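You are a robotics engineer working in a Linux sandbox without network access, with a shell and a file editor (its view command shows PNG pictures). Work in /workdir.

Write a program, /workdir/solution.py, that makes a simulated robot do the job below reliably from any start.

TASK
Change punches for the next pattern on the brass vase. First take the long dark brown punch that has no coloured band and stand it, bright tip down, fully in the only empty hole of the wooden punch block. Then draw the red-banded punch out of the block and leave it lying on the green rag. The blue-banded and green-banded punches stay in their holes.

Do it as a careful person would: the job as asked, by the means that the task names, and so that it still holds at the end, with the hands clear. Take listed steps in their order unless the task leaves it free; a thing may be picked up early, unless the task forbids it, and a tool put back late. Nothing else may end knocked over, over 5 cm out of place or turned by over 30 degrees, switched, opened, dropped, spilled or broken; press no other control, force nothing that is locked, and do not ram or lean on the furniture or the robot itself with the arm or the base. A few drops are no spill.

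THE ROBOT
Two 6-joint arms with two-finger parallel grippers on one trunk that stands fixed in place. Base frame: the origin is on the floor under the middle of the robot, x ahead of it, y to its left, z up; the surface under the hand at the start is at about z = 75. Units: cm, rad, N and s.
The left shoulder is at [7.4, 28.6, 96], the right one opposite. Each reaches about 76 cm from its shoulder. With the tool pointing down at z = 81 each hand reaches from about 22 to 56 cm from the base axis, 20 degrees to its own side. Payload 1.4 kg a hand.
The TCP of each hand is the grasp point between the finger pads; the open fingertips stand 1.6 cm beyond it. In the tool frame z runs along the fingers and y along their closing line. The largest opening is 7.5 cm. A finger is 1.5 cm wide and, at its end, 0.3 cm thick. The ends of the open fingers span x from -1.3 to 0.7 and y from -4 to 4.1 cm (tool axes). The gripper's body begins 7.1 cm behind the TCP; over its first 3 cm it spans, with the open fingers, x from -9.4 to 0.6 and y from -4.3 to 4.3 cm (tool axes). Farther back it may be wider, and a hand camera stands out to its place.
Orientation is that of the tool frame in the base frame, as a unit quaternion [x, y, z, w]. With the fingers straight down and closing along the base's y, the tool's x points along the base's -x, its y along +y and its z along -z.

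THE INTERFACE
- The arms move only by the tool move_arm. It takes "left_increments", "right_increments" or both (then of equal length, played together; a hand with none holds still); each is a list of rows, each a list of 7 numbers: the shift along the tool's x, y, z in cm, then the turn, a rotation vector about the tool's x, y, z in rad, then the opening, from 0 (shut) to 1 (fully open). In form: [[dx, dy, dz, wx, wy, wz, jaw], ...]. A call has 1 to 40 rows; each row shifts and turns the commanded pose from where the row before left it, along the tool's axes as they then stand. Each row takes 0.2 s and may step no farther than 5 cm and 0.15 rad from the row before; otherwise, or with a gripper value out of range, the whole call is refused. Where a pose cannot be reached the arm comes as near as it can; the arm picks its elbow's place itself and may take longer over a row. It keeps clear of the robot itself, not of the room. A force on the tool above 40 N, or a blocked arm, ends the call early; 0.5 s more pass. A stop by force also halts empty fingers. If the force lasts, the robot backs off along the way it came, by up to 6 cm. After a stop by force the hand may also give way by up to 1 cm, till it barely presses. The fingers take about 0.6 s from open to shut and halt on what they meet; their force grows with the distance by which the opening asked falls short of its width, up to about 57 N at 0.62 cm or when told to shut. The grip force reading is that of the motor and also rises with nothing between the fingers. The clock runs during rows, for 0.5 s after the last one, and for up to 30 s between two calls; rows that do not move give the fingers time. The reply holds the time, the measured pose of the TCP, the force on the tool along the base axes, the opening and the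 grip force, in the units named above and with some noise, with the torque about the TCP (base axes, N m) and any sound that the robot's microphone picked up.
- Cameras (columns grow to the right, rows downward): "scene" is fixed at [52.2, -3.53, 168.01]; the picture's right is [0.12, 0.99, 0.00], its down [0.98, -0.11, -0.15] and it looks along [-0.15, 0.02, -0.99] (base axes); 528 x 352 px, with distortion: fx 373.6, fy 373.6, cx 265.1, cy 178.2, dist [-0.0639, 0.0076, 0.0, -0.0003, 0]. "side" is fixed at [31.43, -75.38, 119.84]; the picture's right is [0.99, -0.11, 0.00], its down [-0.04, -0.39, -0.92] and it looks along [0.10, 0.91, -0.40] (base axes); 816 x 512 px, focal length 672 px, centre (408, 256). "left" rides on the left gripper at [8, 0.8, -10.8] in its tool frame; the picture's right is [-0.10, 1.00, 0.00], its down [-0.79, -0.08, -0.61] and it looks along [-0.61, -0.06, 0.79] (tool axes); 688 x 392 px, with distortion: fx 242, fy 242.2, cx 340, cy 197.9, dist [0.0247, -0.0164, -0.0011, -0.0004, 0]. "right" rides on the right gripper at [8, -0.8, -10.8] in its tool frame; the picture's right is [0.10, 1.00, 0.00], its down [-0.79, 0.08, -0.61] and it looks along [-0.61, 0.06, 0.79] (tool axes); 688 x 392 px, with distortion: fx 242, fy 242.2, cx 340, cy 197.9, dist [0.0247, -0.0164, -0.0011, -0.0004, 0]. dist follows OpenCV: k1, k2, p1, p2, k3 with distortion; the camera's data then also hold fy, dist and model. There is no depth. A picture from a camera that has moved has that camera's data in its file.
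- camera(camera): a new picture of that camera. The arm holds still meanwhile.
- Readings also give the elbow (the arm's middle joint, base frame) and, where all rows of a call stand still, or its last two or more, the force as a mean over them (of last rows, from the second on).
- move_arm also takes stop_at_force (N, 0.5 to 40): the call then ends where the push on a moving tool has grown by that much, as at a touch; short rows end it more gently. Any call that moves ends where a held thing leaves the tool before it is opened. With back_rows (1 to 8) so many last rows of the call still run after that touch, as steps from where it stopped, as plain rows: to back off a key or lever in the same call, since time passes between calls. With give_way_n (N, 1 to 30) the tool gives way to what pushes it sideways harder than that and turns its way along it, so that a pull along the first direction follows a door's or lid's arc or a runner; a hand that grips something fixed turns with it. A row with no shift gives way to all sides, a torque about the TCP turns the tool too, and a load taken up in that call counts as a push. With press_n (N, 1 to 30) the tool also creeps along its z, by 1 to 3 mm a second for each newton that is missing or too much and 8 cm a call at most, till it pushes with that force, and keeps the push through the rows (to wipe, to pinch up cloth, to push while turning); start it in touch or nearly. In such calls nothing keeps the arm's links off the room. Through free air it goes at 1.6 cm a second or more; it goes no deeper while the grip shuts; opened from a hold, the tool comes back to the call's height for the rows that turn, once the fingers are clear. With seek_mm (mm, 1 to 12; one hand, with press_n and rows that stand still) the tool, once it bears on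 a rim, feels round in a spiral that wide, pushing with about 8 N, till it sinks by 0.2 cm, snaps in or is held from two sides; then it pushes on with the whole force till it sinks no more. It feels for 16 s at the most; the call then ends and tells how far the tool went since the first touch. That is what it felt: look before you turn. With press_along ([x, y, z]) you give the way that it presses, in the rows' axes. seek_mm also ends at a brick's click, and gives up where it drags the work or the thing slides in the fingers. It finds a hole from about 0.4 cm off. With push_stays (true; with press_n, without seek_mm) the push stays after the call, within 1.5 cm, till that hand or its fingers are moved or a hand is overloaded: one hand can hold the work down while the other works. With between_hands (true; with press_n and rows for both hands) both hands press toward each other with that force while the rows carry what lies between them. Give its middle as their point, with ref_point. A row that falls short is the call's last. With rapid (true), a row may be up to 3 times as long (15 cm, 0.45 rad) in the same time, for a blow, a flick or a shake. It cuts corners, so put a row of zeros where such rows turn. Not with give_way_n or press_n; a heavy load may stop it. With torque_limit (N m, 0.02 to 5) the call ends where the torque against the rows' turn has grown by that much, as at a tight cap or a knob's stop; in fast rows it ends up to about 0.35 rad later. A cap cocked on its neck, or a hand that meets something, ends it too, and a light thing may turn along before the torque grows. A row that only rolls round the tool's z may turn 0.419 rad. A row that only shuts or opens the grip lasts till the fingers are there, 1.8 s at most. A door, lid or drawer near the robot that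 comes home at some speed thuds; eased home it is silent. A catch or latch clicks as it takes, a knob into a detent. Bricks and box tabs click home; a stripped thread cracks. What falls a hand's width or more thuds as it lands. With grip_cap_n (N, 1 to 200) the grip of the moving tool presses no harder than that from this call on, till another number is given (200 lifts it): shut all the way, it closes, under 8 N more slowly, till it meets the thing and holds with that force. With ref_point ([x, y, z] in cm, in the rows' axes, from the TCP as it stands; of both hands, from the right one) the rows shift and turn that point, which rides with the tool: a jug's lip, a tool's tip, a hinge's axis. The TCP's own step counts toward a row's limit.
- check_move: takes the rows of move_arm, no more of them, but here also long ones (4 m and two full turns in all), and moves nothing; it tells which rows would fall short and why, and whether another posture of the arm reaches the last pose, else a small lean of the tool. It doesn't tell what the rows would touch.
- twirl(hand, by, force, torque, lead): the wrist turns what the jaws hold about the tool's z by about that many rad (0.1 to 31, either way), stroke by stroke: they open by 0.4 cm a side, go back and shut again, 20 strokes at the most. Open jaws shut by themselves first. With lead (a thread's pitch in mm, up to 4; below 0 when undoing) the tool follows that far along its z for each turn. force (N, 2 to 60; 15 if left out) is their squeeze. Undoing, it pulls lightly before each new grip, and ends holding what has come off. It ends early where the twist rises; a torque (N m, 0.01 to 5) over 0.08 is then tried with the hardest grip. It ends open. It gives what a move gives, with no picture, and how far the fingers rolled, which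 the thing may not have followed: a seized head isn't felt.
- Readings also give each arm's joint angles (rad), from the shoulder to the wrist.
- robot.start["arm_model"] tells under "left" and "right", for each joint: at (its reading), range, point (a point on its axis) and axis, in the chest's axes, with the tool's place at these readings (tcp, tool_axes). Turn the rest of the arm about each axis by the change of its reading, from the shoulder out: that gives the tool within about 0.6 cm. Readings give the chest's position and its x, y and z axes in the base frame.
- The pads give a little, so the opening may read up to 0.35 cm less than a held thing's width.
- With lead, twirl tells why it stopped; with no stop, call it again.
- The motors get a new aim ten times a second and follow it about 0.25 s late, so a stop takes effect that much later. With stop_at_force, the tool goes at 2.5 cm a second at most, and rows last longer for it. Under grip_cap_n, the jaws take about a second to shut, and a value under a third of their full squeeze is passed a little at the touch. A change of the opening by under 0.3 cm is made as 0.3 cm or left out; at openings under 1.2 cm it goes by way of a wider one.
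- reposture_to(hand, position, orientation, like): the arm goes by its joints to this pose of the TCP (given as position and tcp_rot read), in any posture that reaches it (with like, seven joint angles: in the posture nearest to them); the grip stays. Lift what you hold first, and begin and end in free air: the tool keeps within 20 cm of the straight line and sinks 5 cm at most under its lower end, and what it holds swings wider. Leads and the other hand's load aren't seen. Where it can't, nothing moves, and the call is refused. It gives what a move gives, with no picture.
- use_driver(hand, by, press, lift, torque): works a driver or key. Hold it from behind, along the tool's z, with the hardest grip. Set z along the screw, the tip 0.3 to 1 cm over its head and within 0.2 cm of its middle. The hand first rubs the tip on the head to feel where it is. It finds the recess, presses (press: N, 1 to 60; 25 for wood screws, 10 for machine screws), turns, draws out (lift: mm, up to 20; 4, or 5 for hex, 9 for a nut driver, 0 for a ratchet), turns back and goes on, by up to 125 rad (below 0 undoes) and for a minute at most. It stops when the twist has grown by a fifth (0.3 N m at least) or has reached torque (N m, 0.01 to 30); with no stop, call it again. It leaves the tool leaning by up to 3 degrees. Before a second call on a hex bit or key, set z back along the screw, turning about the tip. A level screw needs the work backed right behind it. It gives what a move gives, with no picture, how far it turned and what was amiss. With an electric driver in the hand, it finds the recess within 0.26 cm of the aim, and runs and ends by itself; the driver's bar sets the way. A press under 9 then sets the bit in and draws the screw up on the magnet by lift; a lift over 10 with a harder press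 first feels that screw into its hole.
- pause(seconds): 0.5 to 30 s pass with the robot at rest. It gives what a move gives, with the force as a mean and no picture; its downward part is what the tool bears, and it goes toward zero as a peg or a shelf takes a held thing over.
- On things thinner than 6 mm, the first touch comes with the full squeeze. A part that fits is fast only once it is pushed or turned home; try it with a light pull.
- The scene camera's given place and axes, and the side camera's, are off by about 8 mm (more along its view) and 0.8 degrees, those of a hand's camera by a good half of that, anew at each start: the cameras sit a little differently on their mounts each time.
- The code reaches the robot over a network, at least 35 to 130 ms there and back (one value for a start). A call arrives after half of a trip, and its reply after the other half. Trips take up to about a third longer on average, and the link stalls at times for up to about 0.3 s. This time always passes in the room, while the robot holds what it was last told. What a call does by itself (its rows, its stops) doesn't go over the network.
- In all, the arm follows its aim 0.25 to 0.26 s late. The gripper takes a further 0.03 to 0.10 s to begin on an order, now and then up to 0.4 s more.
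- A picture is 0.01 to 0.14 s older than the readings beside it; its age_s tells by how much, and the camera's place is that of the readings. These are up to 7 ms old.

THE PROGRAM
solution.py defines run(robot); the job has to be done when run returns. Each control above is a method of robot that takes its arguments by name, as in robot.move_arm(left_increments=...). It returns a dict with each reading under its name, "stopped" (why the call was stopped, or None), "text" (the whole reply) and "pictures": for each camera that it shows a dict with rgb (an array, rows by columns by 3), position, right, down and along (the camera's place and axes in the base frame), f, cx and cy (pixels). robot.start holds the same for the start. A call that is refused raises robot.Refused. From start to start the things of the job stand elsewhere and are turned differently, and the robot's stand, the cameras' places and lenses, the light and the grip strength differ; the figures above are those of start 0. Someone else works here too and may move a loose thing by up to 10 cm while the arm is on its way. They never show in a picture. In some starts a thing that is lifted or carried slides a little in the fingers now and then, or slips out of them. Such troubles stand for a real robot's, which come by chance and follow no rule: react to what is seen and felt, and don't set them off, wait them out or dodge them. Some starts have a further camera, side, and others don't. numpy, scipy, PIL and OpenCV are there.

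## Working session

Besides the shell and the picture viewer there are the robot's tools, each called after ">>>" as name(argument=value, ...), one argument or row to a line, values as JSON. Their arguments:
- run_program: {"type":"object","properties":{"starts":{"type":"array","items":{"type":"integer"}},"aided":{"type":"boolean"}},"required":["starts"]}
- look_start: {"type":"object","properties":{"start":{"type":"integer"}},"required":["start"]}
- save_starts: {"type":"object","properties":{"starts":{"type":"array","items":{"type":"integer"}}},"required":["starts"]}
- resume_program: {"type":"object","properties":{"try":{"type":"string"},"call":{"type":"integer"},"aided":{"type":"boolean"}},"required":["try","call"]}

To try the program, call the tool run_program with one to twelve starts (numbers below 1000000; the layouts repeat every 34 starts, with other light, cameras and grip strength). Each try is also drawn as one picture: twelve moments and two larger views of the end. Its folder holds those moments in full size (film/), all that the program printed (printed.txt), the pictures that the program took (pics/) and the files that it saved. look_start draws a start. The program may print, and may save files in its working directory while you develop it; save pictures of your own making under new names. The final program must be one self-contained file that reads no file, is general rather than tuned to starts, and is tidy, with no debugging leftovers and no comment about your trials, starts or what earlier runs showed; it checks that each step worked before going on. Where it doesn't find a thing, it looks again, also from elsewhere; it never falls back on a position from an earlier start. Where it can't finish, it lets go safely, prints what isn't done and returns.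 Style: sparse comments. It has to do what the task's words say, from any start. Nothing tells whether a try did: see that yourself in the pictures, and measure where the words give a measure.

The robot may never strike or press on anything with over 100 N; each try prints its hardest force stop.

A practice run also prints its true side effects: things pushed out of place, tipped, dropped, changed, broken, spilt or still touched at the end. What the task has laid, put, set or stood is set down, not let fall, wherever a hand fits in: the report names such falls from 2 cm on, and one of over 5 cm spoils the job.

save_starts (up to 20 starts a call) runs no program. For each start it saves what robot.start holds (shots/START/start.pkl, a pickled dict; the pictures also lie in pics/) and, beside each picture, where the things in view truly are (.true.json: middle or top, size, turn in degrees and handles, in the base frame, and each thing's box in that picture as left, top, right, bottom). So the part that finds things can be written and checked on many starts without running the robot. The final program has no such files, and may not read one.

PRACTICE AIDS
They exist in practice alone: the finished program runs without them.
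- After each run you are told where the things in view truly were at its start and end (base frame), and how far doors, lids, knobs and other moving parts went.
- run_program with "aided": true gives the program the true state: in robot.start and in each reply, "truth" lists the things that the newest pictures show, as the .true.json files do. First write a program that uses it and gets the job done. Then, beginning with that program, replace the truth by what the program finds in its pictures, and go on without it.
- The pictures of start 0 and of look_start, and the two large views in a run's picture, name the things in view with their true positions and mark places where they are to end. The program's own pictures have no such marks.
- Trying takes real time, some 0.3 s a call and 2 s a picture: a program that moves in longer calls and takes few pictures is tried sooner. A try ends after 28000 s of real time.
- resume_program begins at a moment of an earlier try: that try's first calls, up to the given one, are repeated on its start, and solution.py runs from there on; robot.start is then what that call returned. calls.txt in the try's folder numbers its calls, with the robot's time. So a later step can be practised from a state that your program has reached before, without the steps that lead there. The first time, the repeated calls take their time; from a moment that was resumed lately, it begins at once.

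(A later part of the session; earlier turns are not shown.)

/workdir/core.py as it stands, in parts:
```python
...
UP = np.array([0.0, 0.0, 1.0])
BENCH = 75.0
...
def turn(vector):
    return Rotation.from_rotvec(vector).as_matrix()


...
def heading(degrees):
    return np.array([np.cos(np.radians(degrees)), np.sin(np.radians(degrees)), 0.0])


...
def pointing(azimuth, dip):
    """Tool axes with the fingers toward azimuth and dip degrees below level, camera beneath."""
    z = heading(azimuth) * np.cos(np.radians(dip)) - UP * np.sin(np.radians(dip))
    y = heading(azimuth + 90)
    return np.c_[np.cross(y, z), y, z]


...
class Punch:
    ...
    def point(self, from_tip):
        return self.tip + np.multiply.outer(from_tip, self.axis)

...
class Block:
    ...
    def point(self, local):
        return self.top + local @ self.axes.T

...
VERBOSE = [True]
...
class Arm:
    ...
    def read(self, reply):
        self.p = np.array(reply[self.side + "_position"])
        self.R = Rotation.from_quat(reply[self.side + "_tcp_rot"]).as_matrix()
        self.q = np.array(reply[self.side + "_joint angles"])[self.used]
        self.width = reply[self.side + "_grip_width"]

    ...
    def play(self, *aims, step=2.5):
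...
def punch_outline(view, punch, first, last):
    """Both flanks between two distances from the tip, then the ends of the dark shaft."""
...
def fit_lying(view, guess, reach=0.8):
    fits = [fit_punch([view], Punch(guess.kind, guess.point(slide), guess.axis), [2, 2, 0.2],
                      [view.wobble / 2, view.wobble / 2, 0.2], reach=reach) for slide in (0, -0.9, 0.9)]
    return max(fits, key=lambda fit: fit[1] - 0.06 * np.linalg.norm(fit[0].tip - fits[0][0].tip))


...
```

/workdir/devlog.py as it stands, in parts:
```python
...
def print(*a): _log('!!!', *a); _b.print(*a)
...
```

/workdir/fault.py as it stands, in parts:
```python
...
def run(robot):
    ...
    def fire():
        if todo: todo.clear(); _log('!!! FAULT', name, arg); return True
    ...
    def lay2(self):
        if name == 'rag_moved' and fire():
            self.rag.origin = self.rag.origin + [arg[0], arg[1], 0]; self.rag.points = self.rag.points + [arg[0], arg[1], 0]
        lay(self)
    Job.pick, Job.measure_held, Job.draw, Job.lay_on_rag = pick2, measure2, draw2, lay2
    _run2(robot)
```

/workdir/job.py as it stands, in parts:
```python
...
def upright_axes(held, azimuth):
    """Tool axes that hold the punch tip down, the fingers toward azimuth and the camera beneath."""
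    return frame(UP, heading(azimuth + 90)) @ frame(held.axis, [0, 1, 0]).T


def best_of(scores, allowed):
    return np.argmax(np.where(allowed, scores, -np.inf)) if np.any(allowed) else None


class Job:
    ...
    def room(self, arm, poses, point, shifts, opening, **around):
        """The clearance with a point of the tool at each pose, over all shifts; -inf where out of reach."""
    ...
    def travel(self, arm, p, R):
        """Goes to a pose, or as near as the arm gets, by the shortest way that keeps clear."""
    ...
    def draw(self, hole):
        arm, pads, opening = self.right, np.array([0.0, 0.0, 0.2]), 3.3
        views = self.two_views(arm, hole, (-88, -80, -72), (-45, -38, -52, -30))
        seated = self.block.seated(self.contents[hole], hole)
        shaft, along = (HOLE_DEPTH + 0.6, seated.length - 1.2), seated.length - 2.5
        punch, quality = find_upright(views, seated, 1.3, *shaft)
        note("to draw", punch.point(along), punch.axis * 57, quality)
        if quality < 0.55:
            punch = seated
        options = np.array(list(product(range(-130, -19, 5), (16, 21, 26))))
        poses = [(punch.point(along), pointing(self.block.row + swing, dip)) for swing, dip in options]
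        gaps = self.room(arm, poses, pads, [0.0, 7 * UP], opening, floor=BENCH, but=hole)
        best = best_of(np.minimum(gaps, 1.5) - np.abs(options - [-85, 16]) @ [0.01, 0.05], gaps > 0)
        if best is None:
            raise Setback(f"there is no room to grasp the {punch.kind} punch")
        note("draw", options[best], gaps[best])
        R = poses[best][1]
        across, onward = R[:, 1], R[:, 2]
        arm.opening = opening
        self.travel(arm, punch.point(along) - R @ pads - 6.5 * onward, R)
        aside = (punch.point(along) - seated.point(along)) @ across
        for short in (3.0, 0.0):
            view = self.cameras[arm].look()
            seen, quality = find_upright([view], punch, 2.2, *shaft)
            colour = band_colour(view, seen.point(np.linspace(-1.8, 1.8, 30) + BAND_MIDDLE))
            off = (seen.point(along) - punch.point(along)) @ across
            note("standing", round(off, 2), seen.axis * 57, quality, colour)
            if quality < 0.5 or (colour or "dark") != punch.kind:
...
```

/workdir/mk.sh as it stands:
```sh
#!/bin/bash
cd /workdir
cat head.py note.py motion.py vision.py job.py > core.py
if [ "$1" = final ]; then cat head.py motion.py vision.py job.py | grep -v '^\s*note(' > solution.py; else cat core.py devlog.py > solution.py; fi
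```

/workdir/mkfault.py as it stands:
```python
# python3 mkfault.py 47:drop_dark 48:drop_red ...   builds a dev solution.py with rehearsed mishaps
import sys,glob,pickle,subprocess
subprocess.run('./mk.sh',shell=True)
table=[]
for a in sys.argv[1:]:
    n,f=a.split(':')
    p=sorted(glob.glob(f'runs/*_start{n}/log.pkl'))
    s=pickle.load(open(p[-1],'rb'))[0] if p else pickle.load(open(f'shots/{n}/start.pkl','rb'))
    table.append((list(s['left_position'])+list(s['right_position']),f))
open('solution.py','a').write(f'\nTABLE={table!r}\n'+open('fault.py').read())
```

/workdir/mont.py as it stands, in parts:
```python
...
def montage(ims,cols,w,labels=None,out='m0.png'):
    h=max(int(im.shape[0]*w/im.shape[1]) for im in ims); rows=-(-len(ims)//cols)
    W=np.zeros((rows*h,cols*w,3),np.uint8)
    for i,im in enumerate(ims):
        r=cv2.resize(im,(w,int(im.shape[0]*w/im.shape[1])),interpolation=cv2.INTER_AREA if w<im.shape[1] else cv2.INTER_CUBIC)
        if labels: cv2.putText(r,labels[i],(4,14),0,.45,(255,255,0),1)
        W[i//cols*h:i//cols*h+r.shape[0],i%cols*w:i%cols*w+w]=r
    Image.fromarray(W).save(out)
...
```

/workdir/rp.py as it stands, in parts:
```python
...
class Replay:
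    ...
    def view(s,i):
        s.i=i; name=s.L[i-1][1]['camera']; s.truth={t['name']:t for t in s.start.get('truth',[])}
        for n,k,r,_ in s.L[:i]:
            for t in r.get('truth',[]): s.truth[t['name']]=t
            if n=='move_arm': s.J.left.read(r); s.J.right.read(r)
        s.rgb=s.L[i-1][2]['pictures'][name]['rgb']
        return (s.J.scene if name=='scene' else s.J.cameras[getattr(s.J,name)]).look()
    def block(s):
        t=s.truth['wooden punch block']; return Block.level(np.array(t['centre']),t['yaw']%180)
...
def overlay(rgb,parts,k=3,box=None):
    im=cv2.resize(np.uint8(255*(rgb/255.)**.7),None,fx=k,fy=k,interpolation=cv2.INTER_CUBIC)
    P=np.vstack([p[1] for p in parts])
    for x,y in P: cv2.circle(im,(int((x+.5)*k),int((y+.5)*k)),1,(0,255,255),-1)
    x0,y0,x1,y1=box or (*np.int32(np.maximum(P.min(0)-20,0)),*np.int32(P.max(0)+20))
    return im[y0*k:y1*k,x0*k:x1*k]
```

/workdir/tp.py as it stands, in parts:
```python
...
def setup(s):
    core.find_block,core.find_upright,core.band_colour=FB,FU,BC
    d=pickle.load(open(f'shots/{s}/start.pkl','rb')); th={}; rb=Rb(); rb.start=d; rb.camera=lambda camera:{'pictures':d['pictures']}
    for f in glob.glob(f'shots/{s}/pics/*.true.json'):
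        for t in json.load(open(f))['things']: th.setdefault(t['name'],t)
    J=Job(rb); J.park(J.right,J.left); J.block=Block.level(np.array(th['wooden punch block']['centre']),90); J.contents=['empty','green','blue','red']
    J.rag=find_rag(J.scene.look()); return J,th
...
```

>>> run_program(
  starts=[49,48,50,53,47,52,51,46],
  aided=true,
)

```text
start 49: the program ran to its end; ended at 289 s after 144 calls; force stops 0; side effects: none; picture: runs/015_start49/film.png
truly, at the start (base frame, cm): dark chasing punch middle [50.4, -8.6, 75.6], turned 56.0 degrees; fourth punch block hole top [50.0, 5.2, 76.2], turned -90.0 degrees; red-banded punch middle [49.6, 18.3, 81.9], turned 45.0 degrees; green rag middle [66.6, -10.9, 76.0], its own corners [[72.9, -3.8, 75.2], [75.2, -8.6, 75.9], [64.0, -23.7, 75.4], [69.6, -11.1, 77.3]], 52% lying open; blue-banded punch middle [50.0, 13.9, 81.9], turned 88.0 degrees; green-banded punch middle [50.0, 9.7, 81.9], turned 147.0 degrees; wooden punch block middle [50.0, 12.0, 77.7], turned -90.0 degrees; brown felt dauber middle [64.0, 20.0, 77.1], turned -90.0 degrees; wooden-handled scriber middle [54.6, 33.2, 75.6], turned -87.0 degrees
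truly, at the end (base frame, cm): dark chasing punch middle [49.8, 4.6, 82.3], turned 74.0 degrees; fourth punch block hole top [50.0, 5.2, 76.2], turned -90.0 degrees; red-banded punch middle [64.3, 20.8, 75.6], turned 173.0 degrees; green rag middle [66.6, -10.9, 76.0], its own corners [[72.9, -3.8, 75.2], [75.2, -8.6, 75.9], [64.0, -23.7, 75.4], [69.6, -11.1, 77.3]], 52% lying open; wooden-handled scriber middle [54.6, 33.2, 75.6], turned -87.0 degrees; plain brass bowl middle [50.0, 62.0, 78.0], turned -90.0 degrees; blue-banded punch middle [49.9, 13.8, 81.9], turned 88.0 degrees; green-banded punch middle [50.0, 9.7, 81.9], turned 147.0 degrees; wooden punch block middle [50.0, 12.0, 77.7], turned -90.0 degrees
Setback: the punch slipped out of the fingers.
Setback: the punch is no longer where it was.
Setback: the punch is no longer where it was.
Setback: the punch is no longer where it was.
Setback: there is no room to grasp the red punch.
Setback: there is no room to grasp the red punch.
Not done: the red-banded punch does not lie on the rag.

start 48: the program ran to its end; ended at 111 s after 62 calls; force stops 0; side effects: punch was dropped, not set down; picture: runs/015_start48/film.png
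truly, at the start (base frame, cm): dark chasing punch middle [48.1, -18.0, 75.6], turned 114.0 degrees; fourth punch block hole top [50.0, 5.2, 76.2], turned -90.0 degrees; red-banded punch middle [49.6, 18.3, 81.9], turned 45.0 degrees; green rag middle [66.6, -10.9, 76.0], its own corners [[72.9, -3.8, 75.2], [75.2, -8.6, 75.9], [64.0, -23.7, 75.4], [69.6, -11.1, 77.3]], 52% lying open; blue-banded punch middle [50.0, 13.9, 81.9], turned 88.0 degrees; green-banded punch middle [50.0, 9.7, 81.9], turned 147.0 degrees; wooden punch block middle [50.0, 12.0, 77.7], turned -90.0 degrees; brown felt dauber middle [64.0, 20.0, 77.1], turned -90.0 degrees; wooden-handled scriber middle [54.6, 33.2, 75.6], turned -87.0 degrees
truly, at the end (base frame, cm): dark chasing punch middle [49.4, 4.6, 82.2], turned 50.0 degrees; fourth punch block hole top [50.0, 5.2, 76.2], turned -90.0 degrees; red-banded punch middle [64.6, -14.3, 75.7], turned 78.0 degrees; green rag middle [66.4, -10.6, 75.8], its own corners [[72.9, -3.5, 75.2], [75.1, -8.6, 75.1], [63.0, -23.4, 75.5], [68.8, -10.7, 77.2]], 54% lying open; wooden-handled scriber middle [54.6, 33.2, 75.6], turned -87.0 degrees; plain brass bowl middle [50.0, 62.0, 78.0], turned -90.0 degrees; blue-banded punch middle [50.0, 13.9, 81.9], turned 88.0 degrees; green-banded punch middle [50.0, 9.7, 81.9], turned 140.0 degrees; wooden punch block middle [50.0, 12.0, 77.7], turned -90.0 degrees
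Setback: the punch slipped out of the fingers.
The punches are changed.

start 50: the program ran to its end; ended at 217 s after 129 calls; force stops 0; side effects: none; picture: runs/015_start50/film.png
truly, at the start (base frame, cm): dark chasing punch middle [28.4, -14.9, 75.6], turned 146.0 degrees; fourth punch block hole top [40.0, 0.2, 76.2], turned -90.0 degrees; red-banded punch middle [39.6, 13.3, 81.9], turned 45.0 degrees; green rag middle [56.6, -15.9, 76.0], its own corners [[62.9, -8.8, 75.2], [65.2, -13.6, 75.9], [54.0, -28.7, 75.4], [59.6, -16.1, 77.3]], 52% lying open; blue-banded punch middle [40.0, 8.9, 81.9], turned 88.0 degrees; green-banded punch middle [40.0, 4.7, 81.9], turned 147.0 degrees; wooden punch block middle [40.0, 7.0, 77.7], turned -90.0 degrees; brown felt dauber middle [54.0, 15.0, 77.1], turned -90.0 degrees; wooden-handled scriber middle [44.6, 28.2, 75.6], turned -87.0 degrees; dark steel dish middle [66.2, -2.4, 76.1], turned -90.0 degrees
truly, at the end (base frame, cm): dark chasing punch middle [39.8, -0.4, 82.3], turned 88.0 degrees; fourth punch block hole top [40.0, 0.2, 76.2], turned -90.0 degrees; red-banded punch middle [56.8, -16.9, 75.8], turned 78.0 degrees; green rag middle [56.8, -15.8, 75.6], its own corners [[62.9, -8.1, 75.2], [65.7, -13.5, 75.1], [53.8, -28.8, 75.4], [59.1, -16.1, 77.0]], 55% lying open; plain brass bowl middle [40.0, 57.0, 78.0], turned -90.0 degrees; wooden-handled scriber middle [44.6, 28.2, 75.6], turned -87.0 degrees; blue-banded punch middle [39.6, 8.6, 81.8], turned 79.0 degrees; green-banded punch middle [39.7, 4.7, 82.0], turned -175.0 degrees; wooden punch block middle [40.0, 7.0, 77.7], turned -90.0 degrees
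Setback: the punch slipped out of the fingers.
Setback: the right arm fell short: the pose is out of reach.
Setback: the right arm fell short: the pose is out of reach.
The punches are changed.

start 53: the program ran to its end; ended at 222 s after 121 calls; force stops 0; side effects: dot punch was dropped, not set down; picture: runs/015_start53/film.png
truly, at the start (base frame, cm): dark chasing punch middle [42.8, -9.2, 75.6], turned -4.0 degrees; fourth punch block hole top [45.0, 0.2, 76.2], turned -90.0 degrees; red-banded punch middle [44.6, 13.3, 81.9], turned 45.0 degrees; green rag middle [61.6, -15.9, 76.0], its own corners [[67.9, -8.8, 75.2], [70.2, -13.6, 75.9], [59.0, -28.7, 75.4], [64.6, -16.1, 77.3]], 52% lying open; blue-banded punch middle [45.0, 8.9, 81.9], turned 88.0 degrees; green-banded punch middle [45.0, 4.7, 81.9], turned 147.0 degrees; wooden punch block middle [45.0, 7.0, 77.7], turned -90.0 degrees; wooden-handled scriber middle [49.6, 28.2, 75.6], turned -87.0 degrees; brown felt dauber middle [59.0, 15.0, 77.1], turned -90.0 degrees
truly, at the end (base frame, cm): dark chasing punch middle [44.9, -0.4, 82.3], turned 78.0 degrees; fourth punch block hole top [45.0, 0.2, 76.2], turned -90.0 degrees; red-banded punch middle [72.6, -16.4, 75.6], turned -59.0 degrees; green rag middle [62.0, -16.4, 75.8], its own corners [[68.5, -8.6, 75.2], [71.7, -15.7, 75.1], [57.7, -29.1, 75.4], [64.8, -17.1, 76.7]], 57% lying open; plain brass bowl middle [45.0, 57.0, 78.0], turned -90.0 degrees; wooden-handled scriber middle [49.6, 28.2, 75.6], turned -87.0 degrees; blue-banded punch middle [44.9, 8.8, 81.9], turned 89.0 degrees; green-banded punch middle [45.0, 4.7, 81.9], turned 139.0 degrees
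Setback: the punch slipped out of the fingers.
Setback: there is no room to grasp the red punch.
Setback: there is no room to grasp the red punch.
Setback: there is no room to grasp the red punch.
Setback: there is no room to grasp the red punch.
Setback: there is no room to grasp the red punch.
Not done: the red-banded punch does not lie on the rag.

start 47: the program ran to its end; ended at 192 s after 120 calls; force stops 0; side effects: none; picture: runs/015_start47/film.png
truly, at the start (base frame, cm): dark chasing punch middle [50.4, -9.1, 75.6], turned -62.0 degrees; fourth punch block hole top [45.0, 0.2, 76.2], turned -90.0 degrees; red-banded punch middle [44.6, 13.3, 81.9], turned 45.0 degrees; green rag middle [61.6, -15.9, 76.0], its own corners [[67.9, -8.8, 75.2], [70.2, -13.6, 75.9], [59.0, -28.7, 75.4], [64.6, -16.1, 77.3]], 52% lying open; blue-banded punch middle [45.0, 8.9, 81.9], turned 88.0 degrees; green-banded punch middle [45.0, 4.7, 81.9], turned 147.0 degrees; wooden punch block middle [45.0, 7.0, 77.7], turned -90.0 degrees; brown felt dauber middle [59.0, 15.0, 77.1], turned -90.0 degrees; wooden-handled scriber middle [49.6, 28.2, 75.6], turned -87.0 degrees
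truly, at the end (base frame, cm): dark chasing punch middle [44.6, -0.4, 82.3], turned 68.0 degrees; fourth punch block hole top [45.0, 0.2, 76.2], turned -90.0 degrees; red-banded punch middle [61.8, -14.6, 75.9], turned 70.0 degrees; green rag middle [61.5, -15.7, 75.6], its own corners [[68.0, -8.7, 75.2], [70.2, -13.4, 75.1], [58.0, -28.4, 75.4], [63.7, -16.1, 77.1]], 54% lying open; plain brass bowl middle [45.0, 57.0, 78.0], turned -90.0 degrees; wooden-handled scriber middle [49.6, 28.2, 75.6], turned -87.0 degrees; blue-banded punch middle [45.0, 8.9, 81.9], turned 89.0 degrees
The punches are changed.

start 52: the program ran to its end; ended at 215 s after 139 calls; force stops 0; side effects: none; picture: runs/015_start52/film.png
truly, at the start (base frame, cm): dark chasing punch middle [35.8, -21.1, 75.6], turned 36.0 degrees; fourth punch block hole top [40.0, -4.8, 76.2], turned -90.0 degrees; red-banded punch middle [39.6, 8.3, 81.9], turned 45.0 degrees; green rag middle [56.6, -20.9, 76.0], its own corners [[62.9, -13.8, 75.2], [65.2, -18.6, 75.9], [54.0, -33.7, 75.4], [59.6, -21.1, 77.3]], 52% lying open; blue-banded punch middle [40.0, 3.9, 81.9], turned 88.0 degrees; green-banded punch middle [40.0, -0.3, 81.9], turned 147.0 degrees; wooden punch block middle [40.0, 2.0, 77.7], turned -90.0 degrees; brown felt dauber middle [54.0, 10.0, 77.1], turned -90.0 degrees; wooden-handled scriber middle [44.6, 23.2, 75.6], turned -87.0 degrees
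truly, at the end (base frame, cm): dark chasing punch middle [39.9, -5.4, 82.3], turned 75.0 degrees; fourth punch block hole top [40.0, -4.8, 76.2], turned -90.0 degrees; red-banded punch middle [56.2, -23.9, 75.7], turned 68.0 degrees; green rag middle [56.9, -20.9, 75.8], its own corners [[62.8, -13.3, 75.2], [65.4, -18.1, 75.1], [54.5, -33.8, 75.4], [58.9, -20.4, 76.7]], 55% lying open; plain brass bowl middle [40.0, 52.0, 78.0], turned -90.0 degrees; wooden-handled scriber middle [44.6, 23.2, 75.6], turned -87.0 degrees; blue-banded punch middle [39.9, 3.9, 81.9], turned 89.0 degrees
Setback: the punch slipped out of the fingers.
The punches are changed.

start 51: the program ran to its end; ended at 279 s after 174 calls; force stops 0; side effects: none; picture: runs/015_start51/film.png
truly, at the start (base frame, cm): dark chasing punch middle [50.4, -9.2, 75.6], turned 8.0 degrees; fourth punch block hole top [50.0, 0.2, 76.2], turned -90.0 degrees; red-banded punch middle [49.6, 13.3, 81.9], turned 45.0 degrees; green rag middle [66.6, -15.9, 76.0], its own corners [[72.9, -8.8, 75.2], [75.2, -13.6, 75.9], [64.0, -28.7, 75.4], [69.6, -16.1, 77.3]], 52% lying open; blue-banded punch middle [50.0, 8.9, 81.9], turned 88.0 degrees; green-banded punch middle [50.0, 4.7, 81.9], turned 147.0 degrees; wooden punch block middle [50.0, 7.0, 77.7], turned -90.0 degrees; wooden-handled scriber middle [54.6, 28.2, 75.6], turned -87.0 degrees; brown felt dauber middle [64.0, 15.0, 77.1], turned -90.0 degrees
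truly, at the end (base frame, cm): dark chasing punch middle [50.2, 0.4, 82.4], turned 57.0 degrees; fourth punch block hole top [50.0, 0.2, 76.2], turned -90.0 degrees; red-banded punch middle [67.7, -19.6, 75.7], turned 67.0 degrees; green rag middle [66.7, -15.7, 75.9], its own corners [[73.0, -8.4, 75.2], [75.1, -13.2, 75.7], [63.7, -28.3, 75.4], [69.7, -15.8, 75.2]], 53% lying open; plain brass bowl middle [50.0, 57.0, 78.0], turned -90.0 degrees; wooden-handled scriber middle [54.6, 28.2, 75.6], turned -87.0 degrees; blue-banded punch middle [50.0, 8.9, 81.9], turned 89.0 degrees
Setback: the punch slipped out of the fingers.
The punches are changed.

start 46: the program ran to its end; ended at 225 s after 138 calls; force stops 0; side effects: none; picture: runs/015_start46/film.png
truly, at the start (base frame, cm): dark chasing punch middle [44.0, -7.5, 75.6], turned 42.0 degrees; fourth punch block hole top [45.0, 5.2, 76.2], turned -90.0 degrees; red-banded punch middle [44.6, 18.3, 81.9], turned 45.0 degrees; green rag middle [61.6, -10.9, 76.0], its own corners [[67.9, -3.8, 75.2], [70.2, -8.6, 75.9], [59.0, -23.7, 75.4], [64.6, -11.1, 77.3]], 52% lying open; blue-banded punch middle [45.0, 13.9, 81.9], turned 88.0 degrees; green-banded punch middle [45.0, 9.7, 81.9], turned 147.0 degrees; wooden punch block middle [45.0, 12.0, 77.7], turned -90.0 degrees; brown felt dauber middle [59.0, 20.0, 77.1], turned -90.0 degrees; wooden-handled scriber middle [49.6, 33.2, 75.6], turned -87.0 degrees
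truly, at the end (base frame, cm): dark chasing punch middle [45.0, 4.6, 82.3], turned 83.0 degrees; fourth punch block hole top [45.0, 5.2, 76.2], turned -90.0 degrees; red-banded punch middle [59.8, -13.8, 75.8], turned 82.0 degrees; green rag middle [62.3, -10.6, 75.5], its own corners [[67.6, -1.8, 75.2], [73.4, -10.7, 75.1], [59.0, -23.6, 75.4], [64.9, -11.2, 75.8]], 63% lying open; wooden-handled scriber middle [49.6, 33.2, 75.6], turned -87.0 degrees; plain brass bowl middle [45.0, 62.0, 78.0], turned -90.0 degrees; blue-banded punch middle [45.0, 13.9, 81.9], turned 88.0 degrees; green-banded punch middle [45.0, 9.7, 81.9], turned 139.0 degrees; wooden punch block middle [45.0, 12.0, 77.7], turned -90.0 degrees
Setback: the red punch is not where it was.
The punches are changed.
```

```bash
cd /workdir; sed -n '/FAULT/,$p' runs/015_start49/trace.txt | grep -v -e '\. hole' -e '\. route' -e '\. block 0' -e 'scene block' -e 'sees block' -e '\. head' -e 'park<' -e 'see_block'| cut -c1-210 | head -50; echo; sed -n '/FAULT/,$p' runs/015_start50/trace.txt | grep -v -e '\. hole' -e '\. route' -e '\. block 0' -e 'scene block' -e 'sees block' -e '\. head' -e 'park<' -e 'see_block'| cut -c1-330 | head -50
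```

```text
!!! FAULT drop_red [0.3]
   #98 r play2<travel<set_down<lay_on_rag n=9 t=152.3 [54.8, 15.28, 97.15] F[2.2, 5.1, 2.0] w=1.08
   #99 r travel<set_down<lay_on_rag<lay2 n=3 t=153.7 [54.76, 15.23, 97.03] F[-2.1, -0.7, -1.3] w=2.99 ODD heard: thud
   #100 r travel<set_down<lay_on_rag<lay2 n=1 t=154.7 [54.76, 15.25, 97.02] F[-4.3, -5.0, -0.6] w=0.0
   #101 r play2<travel<set_down<lay_on_rag n=1 t=155.5 [55.8, 14.33, 96.54] F[-6.6, -7.7, -0.8] w=0.0
!!! Setback: the punch slipped out of the fingers.
   #103 camera scene take_overview<locate_block<survey dark[49.8, 4.6, 82.3] 74 104 red-[64.3, 20.8, 75.6] 173 180 wood[50.0, 12.0, 77.7] -90 0
      . bar 0.25 [65.45 22.1  75.6 ] [0.03 0.05] True
      . fits [ 0.85 -0.3   0.94  0.4 ]
      . located [64.36 21.87 75.6 ] 173.21
      . rag around 0.00 1.00 [-0.    0.01  0.06]
      . grasp left Grasp(flip=180, lean=-24, along=4.2, opening=3.8) 1.91
   #107 l play2<travel<hover<pick n=17 t=181.1 [58.75, 22.64, 84.61] F[-10.2, 2.0, -0.8] w=3.8
   #108 camera left hover<pick<pick2 dark[49.8, 4.6, 82.3] 74 104 red-[64.3, 20.8, 75.6] 173 180 wood[50.0, 12.0, 77.7] -90 0
      . bar 0.22 [62.49 21.14 75.6 ] [0.01 0.03] True
      . fits [ 0.54 -0.24  0.4   0.5 ]
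      . close look [64.19 20.7  75.6 ] -3.41
      . grasp left Grasp(flip=0, lean=-24, along=7, opening=3.8) 1.58
   #109 l play2<nudge<servo<pick n=7 t=183.7 [63.03, 20.8, 80.7] F[-9.2, 2.4, 1.3] w=3.8
   #110 l play2<nudge<servo<pick n=2 t=184.7 [63.24, 20.77, 80.58] F[4.3, 0.6, 3.6] w=3.8
   #111 camera left pick<pick2<fetch dark[49.8, 4.6, 82.3] 74 104 red-[64.3, 20.8, 75.6] 173 180 wood[50.0, 12.0, 77.7] -90 0
      . low look [66.85 20.16 75.66] -5.44 0.44
!!! Setback: the punch is no longer where it was.
   #113 camera scene take_overview<locate_block<survey dark[49.8, 4.6, 82.3] 74 104 red-[64.3, 20.8, 75.6] 173 180 wood[50.0, 12.0, 77.7] -90 0
      . bar 0.23 [64.93 22.13 75.6 ] [0.01 0.04] True
      . fits [ 0.83 -0.39  0.88  0.42]
      . located [64.43 21.8  75.6 ] 173.39
      . rag around 0.00 1.00 [-0.    0.01  0.05]
      . grasp left Grasp(flip=180, lean=-24, along=4.2, opening=3.8) 1.87
   #117 l play2<travel<hover<pick n=17 t=208.4 [58.99, 22.49, 84.78] F[-12.4, 2.1, -0.6] w=3.8
   #118 camera left hover<pick<pick2 dark[49.8, 4.6, 82.3] 74 104 red-[64.3, 20.8, 75.6] 173 180 wood[50.0, 12.0, 77.7] -90 0
      . bar 0.23 [63.22 21.03 75.6 ] [0.01 0.04] True
      . fits [0.56 0.09 0.52 0.5 ]
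      . close look [61.86 20.82 75.6 ] 177.37
      . grasp left Grasp(flip=180, lean=-24, along=7, opening=3.8) 1.58
   #119 l play2<nudge<servo<pick n=7 t=210.9 [62.62, 20.97, 79.48] F[-15.6, 3.0, 0.2] w=3.8
   #120 camera left pick<pick2<fetch dark[49.8, 4.6, 82.3] 74 104 red-[64.3, 20.8, 75.6] 173 180 wood[50.0, 12.0, 77.7] -90 0
      . low look [60.17 20.55 75.63] -179.21 0.38
!!! Setback: the punch is no longer where it was.
   #122 camera scene take_overview<locate_block<survey dark[49.8, 4.6, 82.3] 74 104 red-[64.3, 20.8, 75.6] 173 180 wood[50.0, 12.0, 77.7] -90 0
      . bar 0.22 [64.18 22.21 75.6 ] [0.02 0.05] True
      . fits [ 0.83 -0.39  0.88  0.42]
      . located [64.45 21.79 75.6 ] 173.20
      . rag around 0.00 1.00 [-0.    0.01  0.06]
      . grasp left Grasp(flip=180, lean=-24, along=4.2, opening=3.8) 0.30
   #126 l play2<travel<hover<pick n=17 t=234.6 [59.22, 22.46, 84.88] F[7.3, 0.4, 1.0] w=3.8
   #127 camera left hover<pick<pick2 dark[49.8, 4.6, 82.3] 74 104 red-[64.3, 20.8, 75.6] 173 180 wood[50.0, 12.0, 77.7] -90 0
      . bar 0.23 [62.57 21.05 75.6 ] [0.01 0.02] True
      . fits [ 0.54 -0.5   0.35  0.5 ]
      . close look [63.53 20.71 75.6 ] -1.69

!!! FAULT drop_red [0.1]
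   #69 r play2<travel<set_down<lay_on_rag n=3 t=103.4 [38.63, 14.95, 98.09] F[-0.5, -1.0, -3.6] w=1.13
   #70 r travel<set_down<lay_on_rag<lay2 n=3 t=104.7 [38.68, 15.05, 98.5] F[1.4, 3.7, -1.0] w=3.01 ODD heard: thud
   #71 r travel<set_down<lay_on_rag<lay2 n=1 t=105.7 [38.62, 14.98, 98.51] F[-0.3, 1.0, -2.0] w=0.0
   #72 r play2<travel<set_down<lay_on_rag n=1 t=106.5 [38.58, 14.94, 100.31] F[-0.5, -0.1, -2.2] w=0.0
!!! Setback: the punch slipped out of the fingers.
   #74 camera scene take_overview<locate_block<survey dark[39.9, -0.4, 82.3] 75 104 red-[39.4, 14.3, 81.7] -44 77 wood[40.0, 7.0, 77.7] -90 0
      . to draw [37.85 16.26 85.08] [-12.28  12.72  54.19] 0.75
      . draw [-85  16] 2.92
   #81 r play2<travel<draw<draw2 n=8 t=125.5 [31.86, 15.01, 87.3] F[-0.9, -3.0, 0.8] w=3.33 ODD right hand out of reach, approached as far as the arm can: row 8 (row 8: the arm would meet the robot's body; short by 0.8 cm and 0.087 rad)
!!! Setback: the right arm fell short: the pose is out of reach.
   #84 camera scene take_overview<locate_block<survey dark[39.9, -0.4, 82.3] 75 104 red-[39.4, 14.3, 81.7] -45 76 wood[40.0, 7.0, 77.7] -90 0
      . to draw [37.89 16.32 85.1 ] [-12.33  12.97  54.12] 0.77
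      . draw [-85  16] 2.95
   #91 r play2<travel<draw<draw2 n=8 t=148.2 [31.82, 15.58, 87.23] F[-1.7, -4.9, 1.7] w=3.33 ODD right hand out of reach, approached as far as the arm can: row 8 (row 8: the arm would meet the robot's body; short by 0.5 cm and 0.052 rad)
!!! Setback: the right arm fell short: the pose is out of reach.
   #93 camera scene take_overview<locate_block<survey dark[39.8, -0.4, 82.3] 88 103 red-[39.4, 14.3, 81.7] -45 77 wood[40.0, 7.0, 77.7] -90 0
      . to draw [37.92 16.32 85.1 ] [-11.94  13.07  54.18] 0.79
      . draw [-85  16] 2.93
   #100 r play2<travel<draw<draw2 n=8 t=168.7 [31.81, 15.69, 86.95] F[-0.7, -7.4, 2.1] w=3.33
   #101 camera right draw<draw2<fetch dark[39.8, -0.4, 82.3] 88 103 red-[39.4, 14.3, 81.7] -45 77 wood[40.0, 7.0, 77.7] -90 0
      . standing -0.37 [-8.55 12.5  54.95] 1.00 red
   #102 r play2<nudge<servo<draw n=4 t=170.3 [34.77, 15.83, 86.0] F[-1.7, -4.0, 1.7] w=3.33
   #103 camera right draw<draw2<fetch dark[39.8, -0.4, 82.3] 88 103 red-[39.4, 14.3, 81.7] -45 77 wood[40.0, 7.0, 77.7] -90 0
      . standing -0.36 [-7.64 11.98 55.2 ] 0.96 red
   #104 r play2<nudge<servo<draw n=4 t=171.9 [37.76, 15.7, 85.2] F[-1.6, 1.3, 0.7] w=3.33
   #105 r play2<nudge<servo<draw n=2 t=172.9 [37.91, 14.01, 84.57] F[1.8, 8.6, -4.4] w=3.33
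   #106 r play2<set_opening<grip<draw n=1 t=173.9 [37.87, 14.11, 84.75] F[1.0, 3.5, -0.3] w=1.13
   #107 r play2<relax<grip<draw n=1 t=174.6 [37.88, 14.33, 84.67] F[-3.8, -7.1, 1.8] w=1.13
   #108 r play2<nudge<lift<draw n=3 t=175.8 [37.9, 14.37, 85.56] F[1.2, 1.1, -4.0] w=1.13
   #109 r play2<nudge<lift<draw n=2 t=176.8 [37.94, 14.34, 87.44] F[1.1, 1.3, -3.7] w=1.13
   #110 r play2<nudge<lift<draw n=2 t=177.7 [37.77, 14.15, 88.52] F[0.9, -1.1, -2.9] w=1.13
   #111 r play2<nudge<lift<draw n=2 t=178.9 [38.0, 14.3, 90.16] F[1.3, 1.5, -4.5] w=1.13
   #112 r play2<nudge<lift<draw n=2 t=179.8 [37.83, 14.43, 91.66] F[0.5, 1.6, -2.7] w=1.13
      . lay on rag ((3.0, [56.0, -16.5, 76.5], 80), 0) 17.35
   #113 r play2<travel<set_down<lay_on_rag n=38 t=189.0 [56.28, -18.57, 83.83] F[0.7, 0.3, 2.3] w=1.13
   #114 camera right set_down<lay_on_rag<lay2 dark[39.8, -0.4, 82.3] 88 104 red-[56.8, -16.6, 82.5] 79 83 wood[40.0, 7.0, 77.7] -90 0
      . rag around 1.00 0.38 [-0.18 -0.17 -0.16]
   #115 r play2<nudge<servo<set_down n=5 t=190.9 [55.13, -19.04, 79.41] F[0.0, 0.5, 0.9] w=1.13
   #116 r play2<nudge<sink<set_down n=2 t=191.9 [55.42, -18.96, 78.98] F[-5.9, 1.5, 1.2] w=1.1
   #117 r play2<nudge<sink<set_down n=2 t=192.8 [55.74, -19.08, 78.56] F[-2.4, 1.1, 1.0] w=1.1
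   #118 r play2<nudge<sink<set_down n=3 t=194.0 [55.52, -18.89, 77.9] F[4.3, -0.6, -0.6] w=1.1
   #119 r play2<nudge<sink<set_down n=2 t=195.0 [55.62, -19.11, 77.59] F[2.9, -0.1, 0.7] w=1.1
   #120 r play2<nudge<sink<set_down n=2 t=196.0 [55.72, -18.82, 77.51] F[2.1, -2.1, 4.2] w=1.1
   #121 r play2<nudge<sink<set_down n=2 t=196.9 [55.74, -19.08, 77.45] F[-4.2, 0.6, 4.6] w=1.1
   #122 r play2<relax<sink<set_down n=1 t=197.7 [56.28, -18.67, 78.03] F[-8.4, 0.0, 0.7] w=1.1
   #123 r play2<set_opening<release<set_down n=1 t=198.7 [56.29, -18.65, 78.0] F[-5.8, 0.4, 2.1] w=2.92
   #124 r play2<nudge<release<set_down n=7 t=200.6 [55.64, -21.4, 82.39] F[0.9, -0.2, -2.5] w=2.92
   #126 camera scene take_overview<locate_block<survey dark[39.8, -0.4, 82.3] 88 104 red-[56.8, -16.9, 75.8] 78 89 wood[40.0, 7.0, 77.7] -90 0
      . bar 0.22 [ 56.23 -16.78  75.6 ] [-0.03  0.09] True
```

```bash
cd /workdir; cat rp.py; cat mont.py; ls runs/015_start49/pics | tail -20
```

```text
# replay helpers: views from a logged run
from core import *
import core,mont
np.set_printoptions(precision=2,suppress=True,linewidth=200)
class Replay:
    def __init__(s,run):
        s.start,s.L=mont.load(run); s.J=Job(s)
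    def camera(s,camera): return s.L[s.i-1][2]
    def view(s,i):
        s.i=i; name=s.L[i-1][1]['camera']; s.truth={t['name']:t for t in s.start.get('truth',[])}
        for n,k,r,_ in s.L[:i]:
            for t in r.get('truth',[]): s.truth[t['name']]=t
            if n=='move_arm': s.J.left.read(r); s.J.right.read(r)
        s.rgb=s.L[i-1][2]['pictures'][name]['rgb']
        return (s.J.scene if name=='scene' else s.J.cameras[getattr(s.J,name)]).look()
    def block(s):
        t=s.truth['wooden punch block']; return Block.level(np.array(t['centre']),t['yaw']%180)
    def shots(s,name,within=''): return [i+1 for i,c in enumerate(s.L) if c[0]=='camera' and c[1]['camera']==name and within in '<'.join(c[3])]
def overlay(rgb,parts,k=3,box=None):
    im=cv2.resize(np.uint8(255*(rgb/255.)**.7),None,fx=k,fy=k,interpolation=cv2.INTER_CUBIC)
    P=np.vstack([p[1] for p in parts])
    for x,y in P: cv2.circle(im,(int((x+.5)*k),int((y+.5)*k)),1,(0,255,255),-1)
    x0,y0,x1,y1=box or (*np.int32(np.maximum(P.min(0)-20,0)),*np.int32(P.max(0)+20))
    return im[y0*k:y1*k,x0*k:x1*k]
import pickle,sys,glob,numpy as np,cv2
from PIL import Image
def montage(ims,cols,w,labels=None,out='m0.png'):
    h=max(int(im.shape[0]*w/im.shape[1]) for im in ims); rows=-(-len(ims)//cols)
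    W=np.zeros((rows*h,cols*w,3),np.uint8)
    for i,im in enumerate(ims):
        r=cv2.resize(im,(w,int(im.shape[0]*w/im.shape[1])),interpolation=cv2.INTER_AREA if w<im.shape[1] else cv2.INTER_CUBIC)
        if labels: cv2.putText(r,labels[i],(4,14),0,.45,(255,255,0),1)
        W[i//cols*h:i//cols*h+r.shape[0],i%cols*w:i%cols*w+w]=r
    Image.fromarray(W).save(out)
def load(run):
    return pickle.load(open(f'runs/{run}/log.pkl','rb'))
if __name__=='__main__':
    st,L=load(sys.argv[1]); ix=list(map(int,sys.argv[4:]))
    montage([L[i-1][2]['pictures'][L[i-1][1]['camera']]['rgb'] for i in ix],int(sys.argv[2]),int(sys.argv[3]),[f"{i} {L[i-1][1]['camera']}" for i in ix])
149_scene.json
149_scene.png
151_right.json
151_right.png
155_left.json
155_left.png
157_left.json
157_left.png
159_scene.json
159_scene.png
161_right.json
161_right.png
165_left.json
165_left.png
167_scene.json
167_scene.png
169_right.json
169_right.png
173_left.json
173_left.png
```

```bash
cd /workdir; ./mk.sh; cat > t11.py <<'E'
from rp import *
R=Replay('015_start49'); ims=[]
for i in (108,111):
    v=R.view(i); t=R.truth['red-banded punch']; a=heading(t['yaw'])
    g=Punch('red',np.array(t['centre'])+5.75*a,-a)
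    p,q=fit_lying(v,g,1.2); print(q,p.middle)
    ims.append(overlay(R.rgb,punch_outline(v,p,1.7,p.length-.6),2,(190,0,500,300)))
    ims.append(cv2.resize(np.uint8(np.clip(np.nan_to_num(-v.shade)*180,0,255))[0:300,190:500,None].repeat(3,2),None,fx=2,fy=2))
mont.montage(ims,4,330)
E
python3 t11.py
```

```text
0.5 [64.52 21.14 75.6 ]
0.3541666666666667 [65.45 20.93 75.7 ]
```

View /workdir/m0.png

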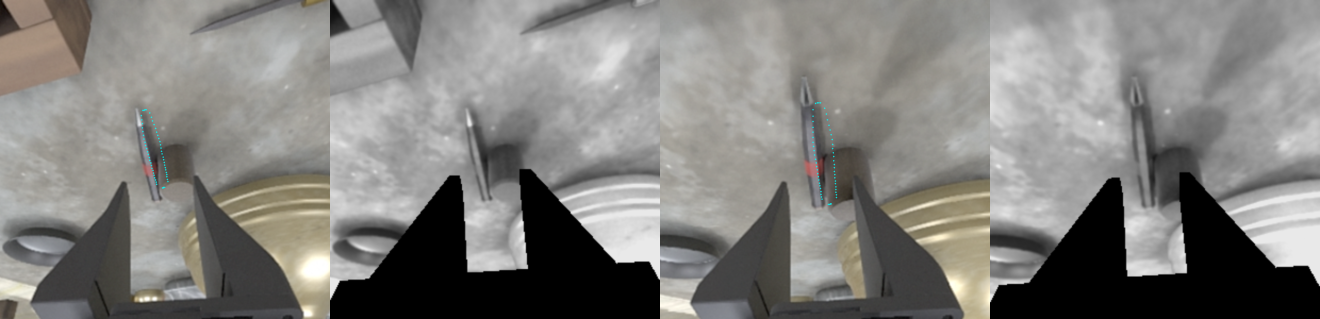

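```bash
cd /workdir; for s in 52 51; do sed -n '/FAULT/,$p' runs/015_start$s/trace.txt | grep -e '!!!' -e 'grasp' -e 'look' -e 'located' -e 'lay ' -e 'to draw' -e 'camera scene' | cut -c1-210 | head -14; echo; done; python3 - <<'E'
s=open('/workdir/job.py').read()
s=s.replace("""        gaps = self.room(arm, poses, pads, [0.0, 7 * UP], opening, floor=BENCH, but=hole)
""","""        gaps = np.minimum(self.room(arm, poses, pads, [0.0, 7 * UP], opening, floor=BENCH, but=hole),
                          self.room(arm, poses, ahead, [0.0], opening, floor=BENCH, but=hole))
""")
s=s.replace("""        arm, pads, opening = self.right, np.array([0.0, 0.0, 0.2]), 3.3
""","""        arm, opening = self.right, 3.3
        pads, ahead = np.array([[0.0, 0.0, 0.2], [0.0, 0.0, 6.7]])
""")
s=s.replace("self.travel(arm, punch.point(along) - R @ pads - 6.5 * onward, R)","self.travel(arm, punch.point(along) - R @ ahead, R)")
open('/workdir/job.py','w').write(s)
E
./mk.sh; cat > t12.py <<'E'
from tp import *
core.VERBOSE[0]=False
J,th=setup(16); A=J.right; print(J.block.top)
J.contents[0]='dark'
for place in ([37.85,16.26,85.08],[39.6,13.7,85.2],[39.6,18.7,85.2]):
  for dip in (16,26):
    sw=np.arange(-130,-49,10); poses=[(np.array(place),pointing(90+s,dip)) for s in sw]
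    print(place,dip,J.room(A,poses,np.array([0,0,6.7]),[0.0],3.3,floor=BENCH,but=3))
E
python3 t12.py
```

```text
!!! FAULT drop_draw [4.0]
!!! Setback: the punch slipped out of the fingers.
   #103 camera scene take_overview<locate_block<survey dark[39.9, -5.4, 82.3] 76 103 red-[39.3, 8.6, 81.8] 12 92
      . to draw [38.28  9.22 85.18] [-12.35  -2.23  55.6 ] 0.77
      . lay on rag ((3.0, [56.0, -22.5, 76.5], 70), 0) 18.31
   #136 camera scene take_overview<locate_block<survey dark[39.9, -5.4, 82.3] 75 103 red-[56.2, -23.9, 75.7] 68 89
      . located [ 55.88 -24.3   75.6 ] 67.69
!!! The punches are changed.

!!! FAULT drop_dark [0.8]
!!! Setback: the punch slipped out of the fingers.
   #57 camera scene take_overview<locate_block<survey dark[44.3, -0.9, 75.6] -88 90 red-[49.6, 13.3, 81.9] 45 95
      . located [44.96 -1.62 75.6 ] -87.90
      . grasp right Grasp(flip=0, lean=24, along=4.2, opening=2.6) 1.17
      . close look [44.11 -1.42 75.6 ] -86.56
      . grasp right Grasp(flip=0, lean=24, along=4.2, opening=2.6) 1.84
      . low look [44.   -0.98 75.39] -86.14 1.00
      . lay aside [ 44.62 -20.49  75.6 ] 120.00 5.93
   #89 camera scene take_overview<locate_block<survey dark[44.6, -21.0, 75.6] 118 90 red-[49.6, 13.3, 81.9] 45 95
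      . located [ 45.43 -22.    75.6 ] 118.36
      . grasp right Grasp(flip=180, lean=18, along=9.3, opening=3.8) 2.50
      . close look [ 43.92 -21.22  75.6 ] 120.26
      . grasp right Grasp(flip=180, lean=18, along=9.3, opening=3.8) 2.50

[40.   7.  80.5]
[37.85, 16.26, 85.08] 16 [ -inf  -inf  -inf -1.53 -1.85 -1.53 -0.59  0.94  3.02]
[37.85, 16.26, 85.08] 26 [ -inf  -inf  -inf -1.71 -2.03 -1.71 -0.77  0.78  2.88]
[39.6, 13.7, 85.2] 16 [ -inf  -inf  -inf  0.22 -0.1   0.22  1.16  2.69  1.97]
[39.6, 13.7, 85.2] 26 [ -inf  -inf  -inf  0.04 -0.28  0.04  0.98  2.49  1.75]
[39.6, 18.7, 85.2] 16 [ -inf  -inf  -inf  -inf -0.1   0.22  1.16  2.69  4.41]
[39.6, 18.7, 85.2] 26 [ -inf  -inf  -inf  -inf -0.28  0.04  0.98  2.53  4.42]
```

```bash
cd /workdir; python3 - <<'E'
s=open('/workdir/job.py').read()
s=s.replace("""        gaps = np.minimum(self.room(arm, poses, pads, [0.0, 7 * UP], opening, floor=BENCH, but=hole),
                          self.room(arm, poses, ahead, [0.0], opening, floor=BENCH, but=hole))
        best = best_of(np.minimum(gaps, 1.5) - np.abs(options - [-85, 16]) @ [0.01, 0.05], gaps > 0)
""","""        gaps = self.room(arm, poses, pads, [0.0, 7 * UP], opening, floor=BENCH, but=hole)
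        allowed = (gaps > 0) & (self.room(arm, poses, ahead, [0.0], opening, floor=BENCH, but=hole) > -0.3)
        best = best_of(np.minimum(gaps, 1.5) - np.abs(options - [-85, 16]) @ [0.01, 0.05], allowed)
""")
open('/workdir/job.py','w').write(s)
s=open('fault.py').read()
s=s.replace("        lay(self)\n","""        if name == 'put_red' and fire():
            arm = self.right; h = arm.held
            place = np.r_[self.block.top[:2] + arg[:2], 82]
            poses = [(place, upright_axes(h, az)) for az in range(0, 90, 10)]
            R = poses[np.argmax(self.room(arm, poses, h.middle, [0.0], 1.2, held=h) - 0.01 * np.abs(np.arange(0, 90, 10) - arg[2]))][1]
            R = turn(np.radians(arg[3]) * R[:, 1]) @ R
            self.travel(arm, place - R @ h.middle, R)
            arm.robot.move_arm(right_increments=[[0, 0, 0, 0, 0, 0, 0.4]] * 3)
            arm.robot.move_arm(right_increments=[[0, 0, 0, 0, 0, 0, 0]])
            arm.play(arm.aim)
        lay(self)
""")
open('fault.py','w').write(s)
E
grep -h '\. draw' runs/01[0-3]*/trace.txt | awk '{print $3,$4,$5}' | sed 's/] .*/]/' | sort | uniq -c; python3 mkfault.py 50:drop_red,0.1 52:put_red,-5,16,40,-10 47:put_red,-6,16,40,-15 46:put_red,-8,13,40,10 51:put_red,-7,17,40,-20 && python3 -c "import solution"
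```

```text
      1 ((-85), 16) 0.79
      3 ((-85), 16) 0.80
      5 ((-85), 16) 0.82
      2 ((-85), 16) 0.83
      4 ((-85), 16) 0.84
      5 ((-85), 16) 0.85
      1 ((-85), 16) 0.86
      2 ((-85), 16) 0.88
      1 ((-85), 16) 0.89
      1 ((-90), 16) 0.91
      1 ((-95), 16) 0.74
```

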